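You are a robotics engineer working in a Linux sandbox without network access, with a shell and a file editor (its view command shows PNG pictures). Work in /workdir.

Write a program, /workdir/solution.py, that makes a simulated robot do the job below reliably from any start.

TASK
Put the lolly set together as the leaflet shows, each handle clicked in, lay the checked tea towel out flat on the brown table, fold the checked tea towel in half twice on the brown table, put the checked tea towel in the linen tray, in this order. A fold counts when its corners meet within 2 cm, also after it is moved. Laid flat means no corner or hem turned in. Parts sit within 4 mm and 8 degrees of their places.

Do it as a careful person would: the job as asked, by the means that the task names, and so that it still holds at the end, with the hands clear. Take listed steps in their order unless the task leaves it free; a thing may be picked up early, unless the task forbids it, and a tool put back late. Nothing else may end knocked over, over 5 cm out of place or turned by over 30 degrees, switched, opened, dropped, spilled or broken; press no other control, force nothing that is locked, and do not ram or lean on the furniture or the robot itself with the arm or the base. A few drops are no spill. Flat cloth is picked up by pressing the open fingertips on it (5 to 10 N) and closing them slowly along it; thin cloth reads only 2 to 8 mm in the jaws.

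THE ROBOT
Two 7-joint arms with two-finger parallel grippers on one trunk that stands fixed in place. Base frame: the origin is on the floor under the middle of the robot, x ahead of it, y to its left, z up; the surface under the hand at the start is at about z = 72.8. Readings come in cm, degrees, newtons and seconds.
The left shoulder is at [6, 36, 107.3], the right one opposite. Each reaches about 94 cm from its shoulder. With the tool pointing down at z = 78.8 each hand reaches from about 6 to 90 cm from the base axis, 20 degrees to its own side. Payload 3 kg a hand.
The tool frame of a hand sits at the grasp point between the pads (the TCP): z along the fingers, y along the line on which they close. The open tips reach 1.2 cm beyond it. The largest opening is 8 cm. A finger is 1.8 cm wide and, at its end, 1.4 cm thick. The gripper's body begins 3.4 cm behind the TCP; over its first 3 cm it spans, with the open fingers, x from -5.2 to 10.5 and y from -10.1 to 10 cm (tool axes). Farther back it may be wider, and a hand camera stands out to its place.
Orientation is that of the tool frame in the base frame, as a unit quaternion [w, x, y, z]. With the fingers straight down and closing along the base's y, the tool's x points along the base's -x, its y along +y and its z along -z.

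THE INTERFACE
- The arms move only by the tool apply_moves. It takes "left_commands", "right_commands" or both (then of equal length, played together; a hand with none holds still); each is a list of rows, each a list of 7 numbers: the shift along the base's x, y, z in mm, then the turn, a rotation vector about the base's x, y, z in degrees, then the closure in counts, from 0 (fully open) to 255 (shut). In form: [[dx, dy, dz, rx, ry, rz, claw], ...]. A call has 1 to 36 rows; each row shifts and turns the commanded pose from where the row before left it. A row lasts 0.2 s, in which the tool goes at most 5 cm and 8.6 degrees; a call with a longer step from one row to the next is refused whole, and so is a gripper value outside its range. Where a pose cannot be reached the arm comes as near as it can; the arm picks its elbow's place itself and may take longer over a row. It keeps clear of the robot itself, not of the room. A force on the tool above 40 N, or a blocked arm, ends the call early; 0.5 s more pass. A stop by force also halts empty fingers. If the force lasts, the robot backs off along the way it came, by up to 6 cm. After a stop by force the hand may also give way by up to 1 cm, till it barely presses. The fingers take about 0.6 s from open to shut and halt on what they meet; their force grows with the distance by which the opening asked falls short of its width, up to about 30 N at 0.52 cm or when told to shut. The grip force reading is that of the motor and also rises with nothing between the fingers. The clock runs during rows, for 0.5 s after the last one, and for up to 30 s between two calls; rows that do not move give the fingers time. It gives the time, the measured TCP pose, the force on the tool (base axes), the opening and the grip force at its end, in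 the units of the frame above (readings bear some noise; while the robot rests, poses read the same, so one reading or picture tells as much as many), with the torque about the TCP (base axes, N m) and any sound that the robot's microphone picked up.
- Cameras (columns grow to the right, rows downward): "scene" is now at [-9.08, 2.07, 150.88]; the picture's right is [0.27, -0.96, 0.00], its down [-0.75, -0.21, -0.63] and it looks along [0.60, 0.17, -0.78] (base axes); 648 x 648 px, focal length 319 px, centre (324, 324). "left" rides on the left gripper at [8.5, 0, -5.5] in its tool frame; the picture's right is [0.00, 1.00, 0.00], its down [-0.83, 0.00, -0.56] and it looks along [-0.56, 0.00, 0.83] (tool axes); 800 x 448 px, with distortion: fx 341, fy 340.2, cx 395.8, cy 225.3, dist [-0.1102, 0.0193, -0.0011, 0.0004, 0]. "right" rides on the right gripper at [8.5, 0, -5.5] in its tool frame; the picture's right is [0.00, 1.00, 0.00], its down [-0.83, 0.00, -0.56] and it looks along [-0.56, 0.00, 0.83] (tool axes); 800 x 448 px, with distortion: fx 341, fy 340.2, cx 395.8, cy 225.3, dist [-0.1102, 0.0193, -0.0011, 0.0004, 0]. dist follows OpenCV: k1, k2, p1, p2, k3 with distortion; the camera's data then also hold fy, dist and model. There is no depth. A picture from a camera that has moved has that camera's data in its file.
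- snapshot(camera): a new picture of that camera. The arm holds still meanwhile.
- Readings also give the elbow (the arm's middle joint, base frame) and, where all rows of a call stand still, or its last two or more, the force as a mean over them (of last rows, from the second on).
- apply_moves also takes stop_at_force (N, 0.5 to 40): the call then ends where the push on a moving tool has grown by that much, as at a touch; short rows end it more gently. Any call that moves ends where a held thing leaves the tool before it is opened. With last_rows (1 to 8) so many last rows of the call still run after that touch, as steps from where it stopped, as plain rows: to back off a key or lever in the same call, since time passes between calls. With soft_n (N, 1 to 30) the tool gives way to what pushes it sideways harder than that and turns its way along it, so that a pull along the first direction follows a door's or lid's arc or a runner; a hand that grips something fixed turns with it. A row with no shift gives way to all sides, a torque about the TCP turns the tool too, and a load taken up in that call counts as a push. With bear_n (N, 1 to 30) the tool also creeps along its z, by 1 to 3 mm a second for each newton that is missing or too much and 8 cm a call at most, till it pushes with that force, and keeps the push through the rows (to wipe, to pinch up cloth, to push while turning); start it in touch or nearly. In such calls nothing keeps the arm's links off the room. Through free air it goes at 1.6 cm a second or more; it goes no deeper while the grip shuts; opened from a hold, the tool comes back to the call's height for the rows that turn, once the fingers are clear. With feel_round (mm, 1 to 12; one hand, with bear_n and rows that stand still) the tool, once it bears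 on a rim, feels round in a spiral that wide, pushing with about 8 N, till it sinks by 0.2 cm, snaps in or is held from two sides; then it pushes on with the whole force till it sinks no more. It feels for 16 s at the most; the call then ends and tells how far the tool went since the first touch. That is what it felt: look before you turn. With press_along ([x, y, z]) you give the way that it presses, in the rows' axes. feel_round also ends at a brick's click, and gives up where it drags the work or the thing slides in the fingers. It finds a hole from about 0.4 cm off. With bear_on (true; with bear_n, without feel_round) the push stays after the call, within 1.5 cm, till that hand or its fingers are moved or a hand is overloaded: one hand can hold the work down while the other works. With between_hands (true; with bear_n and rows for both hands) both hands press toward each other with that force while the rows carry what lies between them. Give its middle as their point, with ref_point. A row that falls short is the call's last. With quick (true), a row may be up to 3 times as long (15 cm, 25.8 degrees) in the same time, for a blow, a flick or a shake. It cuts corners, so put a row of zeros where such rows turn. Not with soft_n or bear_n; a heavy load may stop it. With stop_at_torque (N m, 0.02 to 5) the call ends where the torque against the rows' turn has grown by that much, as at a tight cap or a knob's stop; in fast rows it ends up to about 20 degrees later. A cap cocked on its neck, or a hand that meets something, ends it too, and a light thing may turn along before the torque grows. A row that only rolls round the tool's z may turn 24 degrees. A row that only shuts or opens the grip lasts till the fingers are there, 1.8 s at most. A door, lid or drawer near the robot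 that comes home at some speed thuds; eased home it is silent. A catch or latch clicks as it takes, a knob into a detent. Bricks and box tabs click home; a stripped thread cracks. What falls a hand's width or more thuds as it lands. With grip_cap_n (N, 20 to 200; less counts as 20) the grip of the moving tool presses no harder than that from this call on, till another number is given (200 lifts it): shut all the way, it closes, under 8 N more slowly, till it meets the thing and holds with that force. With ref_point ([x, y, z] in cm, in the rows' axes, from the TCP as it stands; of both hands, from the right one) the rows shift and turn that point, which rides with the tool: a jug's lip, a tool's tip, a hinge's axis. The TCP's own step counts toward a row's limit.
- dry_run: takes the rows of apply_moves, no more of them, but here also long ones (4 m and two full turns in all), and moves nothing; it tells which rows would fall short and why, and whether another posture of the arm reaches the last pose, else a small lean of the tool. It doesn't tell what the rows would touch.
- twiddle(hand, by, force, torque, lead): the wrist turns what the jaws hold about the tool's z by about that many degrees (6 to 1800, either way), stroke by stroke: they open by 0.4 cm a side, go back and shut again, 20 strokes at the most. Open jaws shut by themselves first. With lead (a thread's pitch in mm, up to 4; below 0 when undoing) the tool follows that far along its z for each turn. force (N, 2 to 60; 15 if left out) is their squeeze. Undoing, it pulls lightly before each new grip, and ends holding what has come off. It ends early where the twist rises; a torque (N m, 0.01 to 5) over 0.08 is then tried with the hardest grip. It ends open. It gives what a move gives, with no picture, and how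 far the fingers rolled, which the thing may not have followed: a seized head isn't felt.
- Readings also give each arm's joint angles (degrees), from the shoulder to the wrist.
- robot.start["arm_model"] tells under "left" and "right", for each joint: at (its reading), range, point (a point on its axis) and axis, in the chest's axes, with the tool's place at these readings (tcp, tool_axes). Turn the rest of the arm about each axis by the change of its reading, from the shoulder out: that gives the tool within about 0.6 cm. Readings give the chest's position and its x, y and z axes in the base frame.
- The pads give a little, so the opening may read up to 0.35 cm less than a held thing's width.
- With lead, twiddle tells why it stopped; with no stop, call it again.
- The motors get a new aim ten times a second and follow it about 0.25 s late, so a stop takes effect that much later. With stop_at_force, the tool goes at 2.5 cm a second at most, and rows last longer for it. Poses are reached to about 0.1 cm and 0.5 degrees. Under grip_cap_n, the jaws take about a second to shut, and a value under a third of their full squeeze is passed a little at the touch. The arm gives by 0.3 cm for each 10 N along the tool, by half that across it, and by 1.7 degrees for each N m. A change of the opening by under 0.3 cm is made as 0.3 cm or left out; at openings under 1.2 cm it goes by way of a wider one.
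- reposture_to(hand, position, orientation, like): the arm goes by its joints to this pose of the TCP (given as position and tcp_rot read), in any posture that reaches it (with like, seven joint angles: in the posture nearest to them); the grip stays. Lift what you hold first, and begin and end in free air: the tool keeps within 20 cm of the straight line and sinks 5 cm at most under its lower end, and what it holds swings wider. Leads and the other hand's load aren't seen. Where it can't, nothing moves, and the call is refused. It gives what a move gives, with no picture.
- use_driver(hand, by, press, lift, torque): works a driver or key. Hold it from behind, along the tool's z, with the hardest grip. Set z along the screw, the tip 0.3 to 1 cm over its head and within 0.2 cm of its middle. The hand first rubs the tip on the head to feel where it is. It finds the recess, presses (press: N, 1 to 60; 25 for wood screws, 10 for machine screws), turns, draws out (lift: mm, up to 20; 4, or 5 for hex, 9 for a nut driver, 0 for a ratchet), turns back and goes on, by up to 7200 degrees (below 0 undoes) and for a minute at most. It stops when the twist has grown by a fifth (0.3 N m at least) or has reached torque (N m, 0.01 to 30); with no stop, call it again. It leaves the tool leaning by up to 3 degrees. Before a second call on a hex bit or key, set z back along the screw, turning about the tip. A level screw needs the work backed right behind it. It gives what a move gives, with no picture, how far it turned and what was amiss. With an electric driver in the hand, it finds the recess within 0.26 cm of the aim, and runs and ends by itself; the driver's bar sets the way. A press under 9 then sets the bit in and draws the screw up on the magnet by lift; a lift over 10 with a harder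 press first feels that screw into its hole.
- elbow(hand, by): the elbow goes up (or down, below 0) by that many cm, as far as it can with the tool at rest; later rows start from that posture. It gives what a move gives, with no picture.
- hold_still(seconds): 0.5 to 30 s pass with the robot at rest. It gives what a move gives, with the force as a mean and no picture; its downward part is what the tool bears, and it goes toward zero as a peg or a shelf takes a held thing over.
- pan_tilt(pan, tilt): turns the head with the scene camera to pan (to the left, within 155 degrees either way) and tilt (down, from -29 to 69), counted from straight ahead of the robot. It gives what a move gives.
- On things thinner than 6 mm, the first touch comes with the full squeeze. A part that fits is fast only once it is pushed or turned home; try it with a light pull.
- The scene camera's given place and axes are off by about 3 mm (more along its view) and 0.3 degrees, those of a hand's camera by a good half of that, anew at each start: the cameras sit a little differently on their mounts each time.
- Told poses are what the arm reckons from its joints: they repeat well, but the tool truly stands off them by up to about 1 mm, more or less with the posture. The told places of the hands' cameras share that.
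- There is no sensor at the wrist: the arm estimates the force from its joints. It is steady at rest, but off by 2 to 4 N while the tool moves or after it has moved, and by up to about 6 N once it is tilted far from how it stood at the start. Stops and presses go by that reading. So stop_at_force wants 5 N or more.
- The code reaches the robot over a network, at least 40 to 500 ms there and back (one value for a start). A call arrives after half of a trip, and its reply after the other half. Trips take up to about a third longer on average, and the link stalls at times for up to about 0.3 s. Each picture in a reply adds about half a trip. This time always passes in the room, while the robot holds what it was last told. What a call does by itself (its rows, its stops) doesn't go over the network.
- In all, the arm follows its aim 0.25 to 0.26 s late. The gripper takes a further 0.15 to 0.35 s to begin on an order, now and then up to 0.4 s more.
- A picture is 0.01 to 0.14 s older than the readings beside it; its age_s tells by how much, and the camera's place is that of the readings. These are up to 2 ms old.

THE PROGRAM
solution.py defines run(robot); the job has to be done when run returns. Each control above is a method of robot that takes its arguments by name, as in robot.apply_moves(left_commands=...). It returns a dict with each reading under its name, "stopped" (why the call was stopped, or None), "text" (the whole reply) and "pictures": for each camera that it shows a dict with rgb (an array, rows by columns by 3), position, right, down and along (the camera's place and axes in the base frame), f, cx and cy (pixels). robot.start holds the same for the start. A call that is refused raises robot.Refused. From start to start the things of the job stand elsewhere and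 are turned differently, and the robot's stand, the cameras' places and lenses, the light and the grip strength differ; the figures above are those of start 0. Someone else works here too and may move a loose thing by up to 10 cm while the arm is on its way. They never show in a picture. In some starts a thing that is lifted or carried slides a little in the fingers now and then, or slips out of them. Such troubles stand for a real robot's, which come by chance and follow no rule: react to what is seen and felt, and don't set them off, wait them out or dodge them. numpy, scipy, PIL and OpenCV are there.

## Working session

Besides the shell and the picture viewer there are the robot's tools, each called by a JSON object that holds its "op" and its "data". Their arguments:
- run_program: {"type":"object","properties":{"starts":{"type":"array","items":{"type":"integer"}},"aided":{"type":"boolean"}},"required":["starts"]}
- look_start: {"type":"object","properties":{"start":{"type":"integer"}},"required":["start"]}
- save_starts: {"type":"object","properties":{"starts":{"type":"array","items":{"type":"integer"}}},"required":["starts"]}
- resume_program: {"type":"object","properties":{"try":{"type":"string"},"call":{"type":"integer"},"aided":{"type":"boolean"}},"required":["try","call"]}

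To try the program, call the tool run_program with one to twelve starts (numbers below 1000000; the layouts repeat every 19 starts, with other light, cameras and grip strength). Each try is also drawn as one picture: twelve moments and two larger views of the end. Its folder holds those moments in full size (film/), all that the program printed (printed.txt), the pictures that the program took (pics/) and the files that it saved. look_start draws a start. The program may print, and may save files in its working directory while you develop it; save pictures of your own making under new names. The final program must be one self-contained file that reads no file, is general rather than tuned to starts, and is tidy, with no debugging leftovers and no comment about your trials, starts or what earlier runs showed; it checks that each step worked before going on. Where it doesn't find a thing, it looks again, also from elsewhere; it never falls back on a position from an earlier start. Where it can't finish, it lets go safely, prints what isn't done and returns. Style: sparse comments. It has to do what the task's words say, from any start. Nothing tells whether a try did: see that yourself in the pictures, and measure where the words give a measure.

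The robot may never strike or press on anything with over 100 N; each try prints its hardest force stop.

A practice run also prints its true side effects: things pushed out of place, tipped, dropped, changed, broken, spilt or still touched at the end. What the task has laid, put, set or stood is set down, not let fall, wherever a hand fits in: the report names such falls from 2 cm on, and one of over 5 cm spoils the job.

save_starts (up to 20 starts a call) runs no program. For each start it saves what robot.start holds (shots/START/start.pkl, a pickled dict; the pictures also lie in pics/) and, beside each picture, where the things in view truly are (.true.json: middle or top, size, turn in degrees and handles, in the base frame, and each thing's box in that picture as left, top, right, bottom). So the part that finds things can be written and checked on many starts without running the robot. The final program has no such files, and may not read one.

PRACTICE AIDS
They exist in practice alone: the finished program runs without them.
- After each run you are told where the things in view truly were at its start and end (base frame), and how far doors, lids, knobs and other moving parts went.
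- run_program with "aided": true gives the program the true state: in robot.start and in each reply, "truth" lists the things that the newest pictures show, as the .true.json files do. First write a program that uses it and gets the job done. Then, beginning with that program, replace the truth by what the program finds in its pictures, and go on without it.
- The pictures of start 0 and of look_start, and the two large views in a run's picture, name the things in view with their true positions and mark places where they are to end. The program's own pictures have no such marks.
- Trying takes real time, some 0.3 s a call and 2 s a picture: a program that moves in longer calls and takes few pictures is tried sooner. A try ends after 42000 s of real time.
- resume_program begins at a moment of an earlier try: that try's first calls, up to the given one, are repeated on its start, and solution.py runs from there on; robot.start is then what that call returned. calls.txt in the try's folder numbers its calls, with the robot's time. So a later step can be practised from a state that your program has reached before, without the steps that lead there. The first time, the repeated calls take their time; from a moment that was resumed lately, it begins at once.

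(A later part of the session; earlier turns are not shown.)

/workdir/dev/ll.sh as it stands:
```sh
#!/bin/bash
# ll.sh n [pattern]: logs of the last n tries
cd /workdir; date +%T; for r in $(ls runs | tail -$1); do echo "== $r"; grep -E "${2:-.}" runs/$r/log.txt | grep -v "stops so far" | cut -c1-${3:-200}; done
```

{"op": "run_program", "data": {"starts": [9,5], "aided": true}}

```text
start 9: the program ran to its end; ended at 115 s after 48 calls; force stops 0; side effects: none; picture: runs/080_start9/film.png
truly, at the start (base frame, cm): 
truly, at the end (base frame, cm):

start 5: the program ran to its end; ended at 100 s after 47 calls; force stops 0; side effects: none; picture: runs/080_start5/film.png
truly, at the start (base frame, cm): lolly stand middle [60.4, -19.5, 74.7], turned 81.0 degrees; filling funnel middle [35.9, -26.0, 75.3], turned -92.0 degrees; lolly mould middle [47.7, -21.2, 76.2], turned -92.0 degrees; lolly mould middle [43.5, -29.9, 76.2], turned -131.0 degrees; lolly mould middle [38.1, -48.9, 76.2], turned -92.0 degrees; lolly handle middle [42.8, -33.3, 74.2], turned -168.0 degrees; lolly handle middle [67.0, -39.0, 74.2], turned 25.0 degrees; lolly handle middle [59.2, -55.9, 74.2], turned 117.0 degrees; checked tea towel middle [52.1, 3.1, 74.8], its own corners [[42.5, 1.3, 72.7], [48.6, -10.2, 73.3], [64.3, 8.8, 72.7], [51.7, 16.6, 72.9]], 25% lying open; brown table top [66.9, -2.7, 72.6], turned -101.0 degrees; tray top [69.3, 44.1, 73.2], turned -117.0 degrees; drying block middle [56.3, -39.9, 74.1], turned -101.0 degrees; linen tray middle [69.3, 44.1, 74.4], turned -117.0 degrees; lolly set leaflet middle [83.8, -39.8, 85.9], turned -99.0 degrees
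truly, at the end (base frame, cm): lolly stand middle [60.4, -19.5, 74.7], turned 81.0 degrees; filling funnel middle [35.9, -26.0, 75.3], turned -92.0 degrees; lolly mould middle [47.7, -21.2, 76.2], turned -92.0 degrees; lolly mould middle [43.5, -29.9, 76.2], turned -131.0 degrees; lolly mould middle [38.1, -48.9, 76.2], turned -92.0 degrees; lolly handle middle [42.8, -33.3, 74.2], turned -168.0 degrees; lolly handle middle [59.2, -55.9, 74.2], turned 117.0 degrees; checked tea towel middle [52.1, 3.1, 74.8], its own corners [[42.5, 1.3, 72.7], [48.6, -10.2, 73.3], [64.3, 8.8, 72.7], [51.7, 16.6, 72.9]], 25% lying open; brown table top [66.9, -2.7, 72.6], turned -101.0 degrees; drying block middle [56.3, -39.9, 74.1], turned -101.0 degrees
```

```bash
cd /workdir/dev; ./ll.sh 2 "felt|goal|Error|Failure|line" 330 | sed 's/np.float64//g'
```

```text
10:26:26
== 080_start5
[31 58s 45r] felt 1.24 1.46 [28.96 -2.78 72.79]
[35 69s 51r] 20 [0.11, 0.09] goal [(5.49), (2.71)] now [(5.48), (2.7)] 
[37 77s 55r] 23 [0.06, 0.04] goal [(5.07), (2.2)] now [(5.13), (2.26)] 
[39 84s 60r] 26 [0.11, 0.07] goal [(4.68), (1.82)] now [(4.56), (1.82)] 
[41 92s 64r] 30 [0.08, 0.07] goal [(4.2), (1.48)] now [(4.18), (1.54)] 
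[43 98s 67r] 35 [1.92, 1.49] goal [(3.67), (0.93)] now [(4.0), (1.54)] left hand out of reach, approached as far as the arm can: row 17 (row 17: joint 6 at its end (1 is at the shoulder); short by 0.4 cm and 0.0 degrees)
== 080_start9
[32 68s 48r] felt 1.36 1.39 [24.95 -0.13 72.22]
[36 80s 54r] 20 [0.05, 0.05] goal [(1.12), (1.01)] now [(1.16), (1.04)] 
[38 88s 59r] 23 [0.03, 0.03] goal [(0.78), (0.78)] now [(0.79), (0.8)] 
[40 96s 64r] 26 [0.13, 0.12] goal [(0.47), (0.31)] now [(0.47), (0.4)] 
[42 104s 68r] 30 [0.03, 0.56] goal [(0.07), (-0.09)] now [(0.1), (0.23)] 
[44 112s 73r] 35 [1.31, 1.69] goal [(-0.52), (-0.41)] now [(0.06), (0.05)] 
```

```bash
cd /workdir; ls; ls src dev; wc -l src/*; cat src/35_rim.py
```

```text
dev
old
pics
runs
shots
solution.py
src
start0
dev:
a.png
b.png
build.sh
bx.sh
col.pkl
ctx.py
e.py
ed.py
fake.py
hm.py
l.sh
last.sh
lay.pkl
lib.py
ll.sh
m1.py
m10.py
m11.py
m12.py
m13.py
m14.py
m15.py
m16.py
m17.py
m18.py
m19.py
m2.py
m3.py
m4.py
m5.py
m6.py
m7.py
m8.py
m9.py
mont.py
par.sh
pv.py
sh.sh
tools.py
v.py
w1.py
w2.py
w3.py
w4.py
x1.py
x10.py
x11.py
x12.py
x13.py
x14.py
x2.py
x20.py
x21.py
x22.py
x23.py
x23b.py
x24.py
x25.py
x25b.py
x26.py
x3.py
x4.py
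x5.py
x6.py
x7.py
x8.py
x9.py
xe.py
xm.py
xt.py
xu.py
z.py
zh.sh
zz.sh

src:
00_core.py
01_dev.py
05_rig.py
10_vision.py
12_models.py
14_fit.py
16_world.py
18_room.py
20_grasps.py
22_lolly.py
30_cloth.py
32_towel.py
34_fold.py
35_rim.py
36_stow.py
90_run.py
95_dev.py
   274 src/00_core.py
    44 src/01_dev.py
   137 src/05_rig.py
   169 src/10_vision.py
    80 src/12_models.py
    90 src/14_fit.py
   208 src/16_world.py
   282 src/18_room.py
    85 src/20_grasps.py
   438 src/22_lolly.py
    99 src/30_cloth.py
   346 src/32_towel.py
   181 src/34_fold.py
   144 src/35_rim.py
    45 src/36_stow.py
    41 src/90_run.py
     7 src/95_dev.py
  2670 total
class Rim(Folding):
    """Takes all layers of the folded towel by their faces where one side of it sticks out over the table's rim.

    A side is a frame in the middle of that side, with its x into the cloth. A stop tells how far ahead of a side
    and how high the near fingertips are, how far the tools lean and, optionally, how wide the jaws are.
    """

    OVERHANG, SPAN, BITE = 2.3, 10.5, 2.6

    def __init__(self, room):
        super().__init__(room)
        table = room.table.pose
        self.rim = table @ frame(apply(inverse(table), 15 * X) * Y - 1.8 * X)

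    def abreast(self, side, ahead, height, lean=0.0, width=0.0):
        return {h: backed(side @ frame((ahead, SIDE[h] * self.SPAN, height), rot(Y, -lean)) @ down(width / 2 * X, -90 * SIDE[h]), TIP)
                for h in HANDS}

    def follow(self, side, *stops, **options):
        tools = [self.abreast(side, *stop) for stop in stops]
        stopped = self.rig.move_both({h: [t[h] for t in tools] for h in HANDS}, **options)
        self.check_holds()
        self.room.check(stopped, tools[-1])

    def side_of(self, corners):
        """The side between a left and a right corner."""
        return self.between(dict(zip(HANDS, corners)))[0]

    def feel(self):
        rig = self.rig
        rig.asked.update(left=0.0, right=0.0)
        self.room.travel(self.abreast(self.rim, -4, 6))
        self.follow(self.rim, (-4, 1), speed=1.0)
        for hand in HANDS:
            if rig.probe(hand, self.abreast(self.rim, -4, -1.2)[hand], 0.4, 7) \
                    or not rig.probe(hand, self.abreast(self.rim, 2, -1.2)[hand], 0.3, 6):
                raise Failure("the table's rim is not where it was seen")
        log("felt", *(apply(inverse(self.rim), self.tips(h))[0] + 1.42 for h in HANDS), self.rim[:3, 3])  #D
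        self.rim = self.side_of([self.tips(h) for h in HANDS]) @ frame(1.42 * X)
        self.follow(self.rim, (-2.2, -1), (-2.2, 6), speed=1.5)

    def draw_out(self, side):
        """Slides the towel under the fingertips until that side of it overhangs."""
        rig, depth = self.rig, self.OVERHANG + 2.1
        rig.asked.update(left=0.0, right=0.0)
        self.room.travel(self.abreast(side, depth, 6))
        self.follow(side, (depth, 2), speed=0.8)
        for hand, tool in self.abreast(side, depth, -0.6).items():
            rig.probe(hand, tool, 0.16, 6)
        way = [blend(side, self.rim @ frame(-self.OVERHANG * X), share) @ inverse(side) for share in np.linspace(0, 1, 7)[1:]]
        stopped = rig.move_both({h: [motion @ rig.pose(h) for motion in way] for h in HANDS},
                                speed=0.8, turn=3.0, settle=2, bear_n=4, press_along=[0, 0, -1])
        rig.move_both({h: shifted(rig.pose(h), 5 * Z) for h in HANDS}, speed=1.5)
        self.room.check(stopped, self.abreast(self.rim, 2.1, 5.2))
        errs(self, "at rim", "left")  #D

    def scoop_stops(self, lean, dip):
        start, touch = -self.OVERHANG - 0.9, 0.8 * dip * np.tan(np.radians(lean)) - self.OVERHANG
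        return [(start, 3, lean, OPEN), (start, -dip / 2, lean, OPEN), (touch, -dip, lean, OPEN), (-0.3, 0.15, lean, OPEN), (-0.3, 0.15, lean)]

    def scoop(self):
        """Lifts the overhang with the near pads, leaning as far as the robot's own plate allows, and shuts the jaws on it."""
        rig, plate = self.rig, Thing(PLATE, np.eye(4))
        for lean, dip in SCOOPS:
            stops = self.scoop_stops(lean, dip)
            bodies = [Thing(GRIPPER, tool) for stop in stops for tool in self.abreast(self.rim, *stop).values()]
            if plate.distance(skin_of(bodies)).min() > 1.0:
                break
        rig.asked.update(left=OPEN, right=OPEN)
        self.follow(self.rim, (-1, 6, lean / 2, OPEN), stops[0], speed=1.5, turn=5.0)
        self.follow(self.rim, *stops[1:3], speed=0.6, settle=2)
        errs(self, f"under {lean}", "left")  #D
        self.follow(self.rim, stops[3], speed=0.3)
        errs(self, "ramp", "left")  #D
        step, rows = (self.abreast(self.rim, *stops[4])["left"] - self.abreast(self.rim, *stops[3])["left"])[:3, 3] / 12, {h: [] for h in HANDS}
        for k, hand in itertools.product(range(14), HANDS):
            rig.asked[hand] = OPEN * max(11 - k, 0) / 12
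            rows[hand].append(rig.row(hand, step * (0 < k < 13)))
        self.room.check(rig.send(rows), {})
        self.held = dict.fromkeys(HANDS, 0)
        errs(self, "shut", "left"); rig.look("right")  #D
        self.check_holds()

    def let_go(self, side, height, lean):
        """Lays the held side down; the far fingers stroke it flat as the hands draw back."""
        self.follow(side, (self.BITE, height, lean), speed=0.8, smooth=2)
        errs(self, "down", "left")  #D
        self.held.clear()
        self.rig.asked.update(left=1.6, right=1.6)
        self.follow(side, (self.BITE - 0.7, height, lean, 1.6), speed=0.2, settle=3)
        self.follow(side, (-0.6, height, lean, 1.6), (-0.6, height + 7, lean, 1.6), speed=0.8)
        errs(self, "let go", "left"); self.rig.look("right")  #D

    def side_below(self, guess):
        """The side whose corners the hands' cameras see under them."""
        corners = []
        for hand in HANDS:
            outline, ahead, across = Outline(self.room, self.rig.look(hand)), guess[:3, 0], -SIDE[hand] * guess[:3, 1]
            tip = outline.corner_like(guess[:3, 3] - LONG / 4 * across, unit(ahead + across), 5.0).tip
            corners.append(tip - sum(outline.reach(tip, way) * way for way in (ahead, across)))
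        errs(self, f"below {np.ravel(apply(inverse(self.site), corners)[:, :2])} |", None)  #D
        if abs(norm(corners[0] - corners[1]) - LONG / 2) > 2:
            raise Failure("the lower half of the towel does not lie flat")
        return self.side_of(corners)

    def fold_again(self, side):
        """Hangs the towel from one end, draws its lower half onto the table and lays the upper half back over it."""
        self.draw_out(side)
        self.scoop()
        self.follow(self.rim, (5, 6, 15), (14, 20, 10), (10, SHORT), (-4, SHORT), speed=2.0, smooth=3)
        self.rig.rest(2.0)
        self.follow(self.rim, (-4, SHORT - 7), speed=1.5, smooth=2)
        self.follow(self.rim, (27, 15.3, 20), speed=2.0, smooth=4)
        self.follow(self.rim, (20, 15, 25), (10.5, 6.3, 25), speed=1.6, smooth=4)
        side = self.side_below(self.rim @ frame(4 * X))
        self.follow(side, (5, 3, 30), speed=0.8, smooth=2)
        side = self.side_below(side)
        self.let_go(side, 1.6, 30)
        return side

    def tray_stops(self):
        """Stops from the side that the towel has in the tray, on which its crease comes down inside the far wall."""
        hang = SHORT / 2 - 2 + TRAY_FLOOR
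        return (13, hang + 6, 15), (16, hang + 1, 15), (12.5, hang - 3.5, 20), (4.5, 4, 22), (self.BITE, TRAY_FLOOR + 1.3, 22)

    def lay_in(self, side, berth):
        tray = min((self.room.tray.pose @ frame(R=rot(Z, quarter)) for quarter in (90, -90)), key=lambda place: gap(place, berth)[1])
        self.draw_out(side)
        self.scoop()
        side, stops = tray @ frame(-7.6 * X), self.tray_stops()
        self.follow(self.rim, (5, 7, 15), (13, 22, 15), speed=2.0, smooth=3)
        errs(self, "up")  #D
        self.follow(blend(self.rim, side, 0.5), stops[0], speed=2.0, smooth=2)
        self.follow(side, stops[0], speed=2.0, smooth=3)
        self.rig.rest(2.0)
        self.follow(side, stops[1], speed=0.8, smooth=2, settle=4)
        errs(self, "inside")  #D
        self.follow(side, *stops[2:4], speed=1.5, smooth=3)
        self.let_go(side, *stops[4][1:])


SCOOPS = (40, 2.2), (30, 1.6), (22, 1.3), (15, 1.0)
```

```bash
cd /workdir; cat src/34_fold.py src/36_stow.py src/90_run.py
```

```text
class Folding(Towel):
    """Folds by lifting the towel at both ends of its middle line and laying it down to one side."""

    ROLL_ROOM = 20

    def crease(self, place, half, *stops):
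        """Ways for hands that hold a crease along the y of a place."""
        return {h: [(apply(place, [ahead, SIDE[h] * half, height]), -SIDE[h] * place[:3, 1]) for ahead, height in stops] for h in HANDS}

    def between(self, spots):
        """The place on the table under the middle of the hands' spots, and half their distance."""
        across = at_height(spots["left"] - spots["right"], 0)
        return frame(at_height(spots["right"] + across / 2, self.room.z), rot(Z, bearing(across) - 90)), norm(across) / 2

    def awkward(self, place, half, *aheads):
        """A rough cost of holding a crease ahead of a place: arms stretched, cramped or passing over the other hand."""
        tips, lacks = {h: apply(place, [(ahead, SIDE[h] * half, 0) for ahead in aheads]) for h in HANDS}, []
        for hand, arm in self.rig.arms.items():
            out, across = (tips[hand] - arm.shoulder) * [1, 1, 0], tips[OTHER[hand]] - tips[hand]
            aside = -SIDE[hand] * np.cross(unit(out), across)[:, 2]
            lacks += [(norm(out) - 76) / 8, (38 - norm(out)) / 10, ((out * across).sum(1) < 0) * (19 - aside) / 5]
        return (np.maximum(lacks, 0) ** 2).sum(0).max()

    def strain(self, ways, plan):
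        """How awkward it is for the arms to follow their ways from given stances."""
        try:
            return np.mean([cost for cost, _ in self.track(ways, plan)])
        except Failure:
            return np.inf

    def stroke_off(self, way, stroke, width):
        """Opens the jaws on the move, so that the rear fingers lay the pinched ridges flat."""
        rows = {hand: [] for hand in HANDS}
        for share, hand in itertools.product((0.25, 0.5, 0.75, 1, 1, 1), HANDS):
            self.rig.asked[hand] = share * width
            rows[hand].append(self.rig.row(hand, stroke / 12 * way))
        self.rig.send(rows)
        place, half = self.between({hand: self.tips(hand) for hand in HANDS})
        height = self.tips("left")[2] - self.room.z
        try:
            self.carry(self.crease(place, half, (stroke / 2, height + 1), (stroke / 2, height + 7)), speed=1.0, smooth=1)
        finally:
            self.held.clear()

    def at_rim(self, corners):
        """The place on the table's rim in front of the towel."""
        table = self.room.table.pose
        return table @ frame(apply(inverse(table), corners.mean(0)) * Y)

    def footprint(self, corners):
        """Points round the room that the towel takes up before and after its second fold."""
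        shapes = np.array([corners, apply(self.at_rim(corners), np.sign(CORNERS) * [12, LONG / 4, 0] + 15 * X)])
        return np.linspace(shapes, np.roll(shapes, 1, 1), 12).reshape(-1, 3)

    def berths(self):
        """Costs and places for the tray, best for both hands to reach into first; a place's x runs across the tray."""
        room, now, options = self.room, self.room.tray.pose, []
        points = room.obstacles(room.tray)
        points = points[points[:, 2] < room.z + 1]
        for ahead, left, turn in itertools.product(range(10, 32, 2), range(0, 50, 2), range(-20, 91, 10)):
            place = room.table.pose @ frame((ahead, left, 0), rot(Z, turn))
            pose = place @ frame(R=rot(Z, 90))
            overhang = max(1 - room.rim_distance(apply(pose, TRAY.corners)).min(), 0)
            if overhang < 5 and TRAY.hulls[0].distance(apply(inverse(pose), points)).min() > 4:
                away = abs(wrap(bearing(pose[:3, 0]) - bearing(now[:3, 0]), 180)) + norm(pose[:3, 3] - now[:3, 3])
                options.append((self.awkward(place, 11, -9, 7) + away / 200 + (overhang / 4) ** 2, place))
        return [np.array(column) for column in zip(*sorted(options, key=lambda option: option[0]))]

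    def berths_beside(self, corners):
        costs, places = self.berths
        local = (self.footprint(corners) - places[:, None, :3, 3]) @ places[:, :3, :2]
        clear = (np.abs(local) - [11.5, 15.5]).max(2).min(1) > 2.5
        return zip(costs[clear], places[clear])

    def half_places(self):
        """Places for the first crease, best first: both folds and the way into the tray have to be within reach."""
        room, options = self.room, []
        things, tray = (cKDTree(points[:, :2]) for points in (room.obstacles(room.tray), room.tray.skin))
        for ahead, left, turn in itertools.product((4, 8), range(-24, 20, 2), range(-90, 91, 15)):
            place = room.table.pose @ frame(left * Y, rot(Z, turn)) @ frame(-HALF.mean(0))
            place = shifted(place, (ahead - room.rim_distance(apply(place, HALF)).min()) * room.table.pose[:3, 0])
            corners = apply(place, HALF)
            free = min(things.query(self.footprint(corners)[:, :2])[0].min(), tray.query(self.footprint(corners)[:, :2])[0].min())
            if free > 2:
                second = min(self.awkward(frame(corners.mean(0), rot(Z, quarter) @ place[:3, :3]), 11, 0) for quarter in (90, -90))
                berth = next(self.berths_beside(corners + 1.5 * self.way(0, 1)), [np.inf])[0]
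                options.append((self.awkward(place, 16.5, -24, 0) + second + berth + tightness(free, 7.0), place))
        options = ((cost + self.pinch_plan(self.second_grips(apply(place, HALF)))[0], place)
                   for cost, place in sorted(options, key=lambda option: option[0]))
        return list(itertools.islice((option for option in options if option[0] < np.inf), 10))

    def lifting(self, start, top, half, height):
        shares = ((0, 0.25), (0.33, 0.65), (0.67, 0.9), (1, 1))
        return joined(*(self.crease(blend(start, top, across), half, (0, up * height)) for across, up in shares))

    def fold_once(self, corners):
        """Returns the corners of the folded towel, those of the crease first."""
        places, options = self.half_places(), []
        for grips in self.middle_grips(corners, 6.5, 1.3):
            cost, plan = self.pinch_plan(grips)
            start, half = self.between({hand: grip[0] for hand, grip in grips.items()})
            for rank, place in places if plan else ():
                lift = self.lifting(start, place @ frame(-(1.15 * HALF_DROP + 4) * X), half, HALF_DROP + 4)
                lay = self.crease(place, half, (-17, HALF_DROP / 2 + 3.3), (-3, 2.5), (0, 1))
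                options.append((cost + rank + self.strain(joined(lift, lay, self.crease(place, half, (6.5, 2))), plan), grips, lift, lay, place))
        log("fold options", np.array([o[0] for o in options]), np.array([p[0] for p in places])[[0, -1]])  #D
        cost, *choice = min(options, key=lambda option: option[0], default=[np.inf])
        if cost == np.inf:
            raise Failure("the arms cannot fold the towel where it lies")
        grips, lift, lay, place = choice
        log("place", apply(inverse(self.site), place[:3, 3])[:2], round(bearing(place[:3, 0]) - bearing(self.site[:3, 0])))  #D
        self.pinch(grips)
        self.carry(lift, speed=2.0, smooth=3)
        self.rig.rest(2.0)
        errs(self, "up 1")  #D
        self.carry(lay, speed=2.0, smooth=3)
        self.stroke_off(place[:3, 0], 6.0, 6.0)
        return apply(place, HALF)

    def check_half(self, corners):
        corners, lacks = self.measure(corners, 0.4)
        errs(self, "FOLD1", None)  #D
        if np.abs(sides_of(corners) - [SHORT, LONG / 2] * 2).max() > 2.5:
            raise Failure("the first fold is askew")
        return corners

    def second_grips(self, corners):
        return min(self.middle_grips(corners, OPEN, 1.6), key=lambda grips: self.pinch_plan(grips)[0])

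    def fold_again(self, corners):
        """Folds a second time, over the table's rim, and leaves the opened jaws round the pinched ridges."""
        self.pinch(self.second_grips(corners))
        place, half = self.between({hand: self.tips(hand) for hand in HANDS})
        rim = self.at_rim(corners)
        self.carry(self.lifting(place, rim @ frame(2 * X), half, QUARTER_DROP + 4), speed=2.0, smooth=3)
        self.rig.rest(2.0)
        errs(self, "up 2", "right"); self.rig.look("scene")  #D
        self.carry(self.crease(rim, half, (21, 3), (26, 1)), speed=3.0, smooth=2)
        self.rig.grip(HANDS, 2.8, wait=2)
        self.rig.rest(3.0)
        errs(self, "FOLD2", "right"); self.rig.look("scene")  #D

    def tray_ways(self, place, half):
        """Ways into the tray at a place, in which the hems come down inside its near wall, and on along its floor."""
        hang = TRAY_FLOOR + QUARTER_DROP
        return (self.crease(place, half, (-4, hang + 6)), self.crease(place, half, (-5, hang + 1.5), (-9.2, hang + 1)),
                self.crease(place, half, (-5, hang - 1.5), (5, TRAY_FLOOR + 3), (7, TRAY_FLOOR + 1)))

    def berth(self, corners):
        plan = self.pinch_plan(self.second_grips(corners))[1]
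        options = [(cost + self.strain(joined(*self.tray_ways(place, 11)), plan), place)
                   for cost, place in itertools.islice(self.berths_beside(corners), 8) if plan]
        cost, place = min(options, key=lambda option: option[0], default=(np.inf, None))
        if cost == np.inf:
            raise Failure("there is no place for the tray within both arms' reach")
        log("berth", cost, apply(inverse(self.site), place[:3, 3])[:2], round(gap(place, self.site)[1]))  #D
        return place

    def lay_in(self, berth):
        """Shuts the jaws on the ridges again and lays the folded towel in the tray."""
        tray = min((self.room.tray.pose @ frame(R=rot(Z, quarter)) for quarter in (90, -90)), key=lambda place: gap(place, berth)[1])
        self.rig.grip(HANDS, 0.0, wait=3)
        self.check_holds()
        place, half = self.between({hand: self.tips(hand) for hand in HANDS})
        over, inside, along = self.tray_ways(tray, half)
        self.carry(joined(self.crease(place, half, (0, 8), (0, QUARTER_DROP + 6.5)), over), speed=2.0, smooth=3)
        self.rig.rest(2.0)
        self.carry(inside, speed=1.0, smooth=2)
        self.rig.rest(1.0)
        errs(self, "inside", "right"); self.rig.look("scene")  #D
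        self.carry(along, speed=4.0, smooth=1)
        errs(self, "laid", "right")  #D
        self.stroke_off(tray[:3, 0], 0.5, 3.0)
        errs(self, "TRAY", "right"); self.rig.look("left")  #D


def joined(*ways):
    return {hand: [stop for way in ways for stop in way[hand]] for hand in HANDS}


# ---------------------------------------------------------------- the tray

def locate_tray(room):
    room.park()
    for turn in (0, -15, 15):
        room.rig.turn_head(turn + (40 if room.tray is None else bearing(room.tray.pose[:3, 3])), 50)
        tray = find_tray(room.rig.look("scene"), room.table, room.tray)
        if tray:
            room.tray = Thing(TRAY_WALLS, tray.pose)
            log("tray", tray.pose[:3, 3], bearing(tray.pose[:3, 0]), [(t.get("centre"), t.get("yaw")) for t in room.rig.robot.truth if "tray" in t["name"]])  #D
            return tray.pose
    raise Failure("the tray is not to be seen")


def slide_tray(room, goal):
    """Takes a wall of the tray with the left hand and slides the tray to the goal."""
    rig, arm = room.rig, room.rig.arms["left"]
    for _ in range(4):
        now = room.tray.pose
        goal = min((goal @ frame(R=rot(Z, half)) for half in (0, 180)), key=lambda p: gap(p, now)[1])
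        if gap(now, goal)[0] < 1.5 and gap(now, goal)[1] < 5:
            return
        way, options = [blend(now, goal, share) for share in np.linspace(0, 1, 9)], []
        walls = (0, 15.2), (90, 11.2), (180, 15.2), (270, 11.2)
        for (turn, reach), along, flip, lean in itertools.product(walls, (0, 5, -5), (90, -90), (0, 15, -15)):
            hold = down(rot(Z, turn) @ [reach, along, 3.2], turn + flip, lean)
            joints, slack = arm.solve([pose @ hold for pose in way])
            if slack.min() > 4 and np.abs(np.diff(joints, axis=0)).max() < 45:
                options.append((reach / 4 + abs(along) / 5 + abs(lean) / 15 + max(25 - slack.min(), 0) / 5, hold, joints[0]))
        if not options:
            raise Failure("the tray is out of reach")
        _, hold, joints = min(options, key=lambda option: option[0])
        rig.asked["left"] = 3.2
        room.travel({"left": shifted(now @ hold, 5 * Z)}, {"left": joints})
        if not rig.probe("left", now @ hold, 0.5, 8) and rig.grip("left", 0.0, wait=2, grip_cap_n=200) > 0.15:
            log("wall", hold[:3, 3], rig.opening("left"), rig.state["left_finger_force"])  #D
            rig.move("left", [pose @ hold for pose in way[1:]], speed=1.2, turn=3.5, smooth=3)
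            log("slid", rig.force("left"), rig.opening("left"), rig.state["stopped"])  #D
            room.tray.pose = rig.pose("left") @ inverse(hold)
        rig.grip("left", 3.2, wait=2)
        room.go({"left": room.raised(rig.pose("left"), 8)}, speed=2.0)
        locate_tray(room)
    raise Failure("the tray does not go where it should")


# ---------------------------------------------------------------- the job

def put_towel_away(room):
    home = locate_tray(room)
    room.rig.grip(HANDS, 6.0, grip_cap_n=200)
    for _ in range(3):
        corners = Spreading(room).spread()
        folding = Folding(room)
        try:
            corners = folding.check_half(folding.fold_once(corners))
            berth = folding.berth(corners)
            room.park()
            slide_tray(room, berth @ frame(R=rot(Z, 90)))
            folding.fold_again(folding.check_half(corners))
            folding.lay_in(berth)
            return
        except Failure as trouble:
            true(folding, f"TROUBLE {trouble}")  #D
            folding.put_down()
        finally:
            room.park()
            slide_tray(room, home)
            errs(folding, "END")  #D
    raise Failure("the towel is not neatly folded in the tray")


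def run(robot):
    robot = Spy(robot)  #D
    room = Room(Rig(robot))
    room.go({h: shifted(room.rig.pose(h), [-4, 0, 10]) for h in HANDS})
    room.park()
    room.calibrate_cameras()
    room.find_furniture()
    try:
        Assembly(room).run()
        room.park()
        dump(room, f'room{CALLS[0]}.pkl'); log("ASSEMBLED")  #D
        put_towel_away(room)
    except Failure as trouble:
        print("Not done:", trouble)
    room.park()
```

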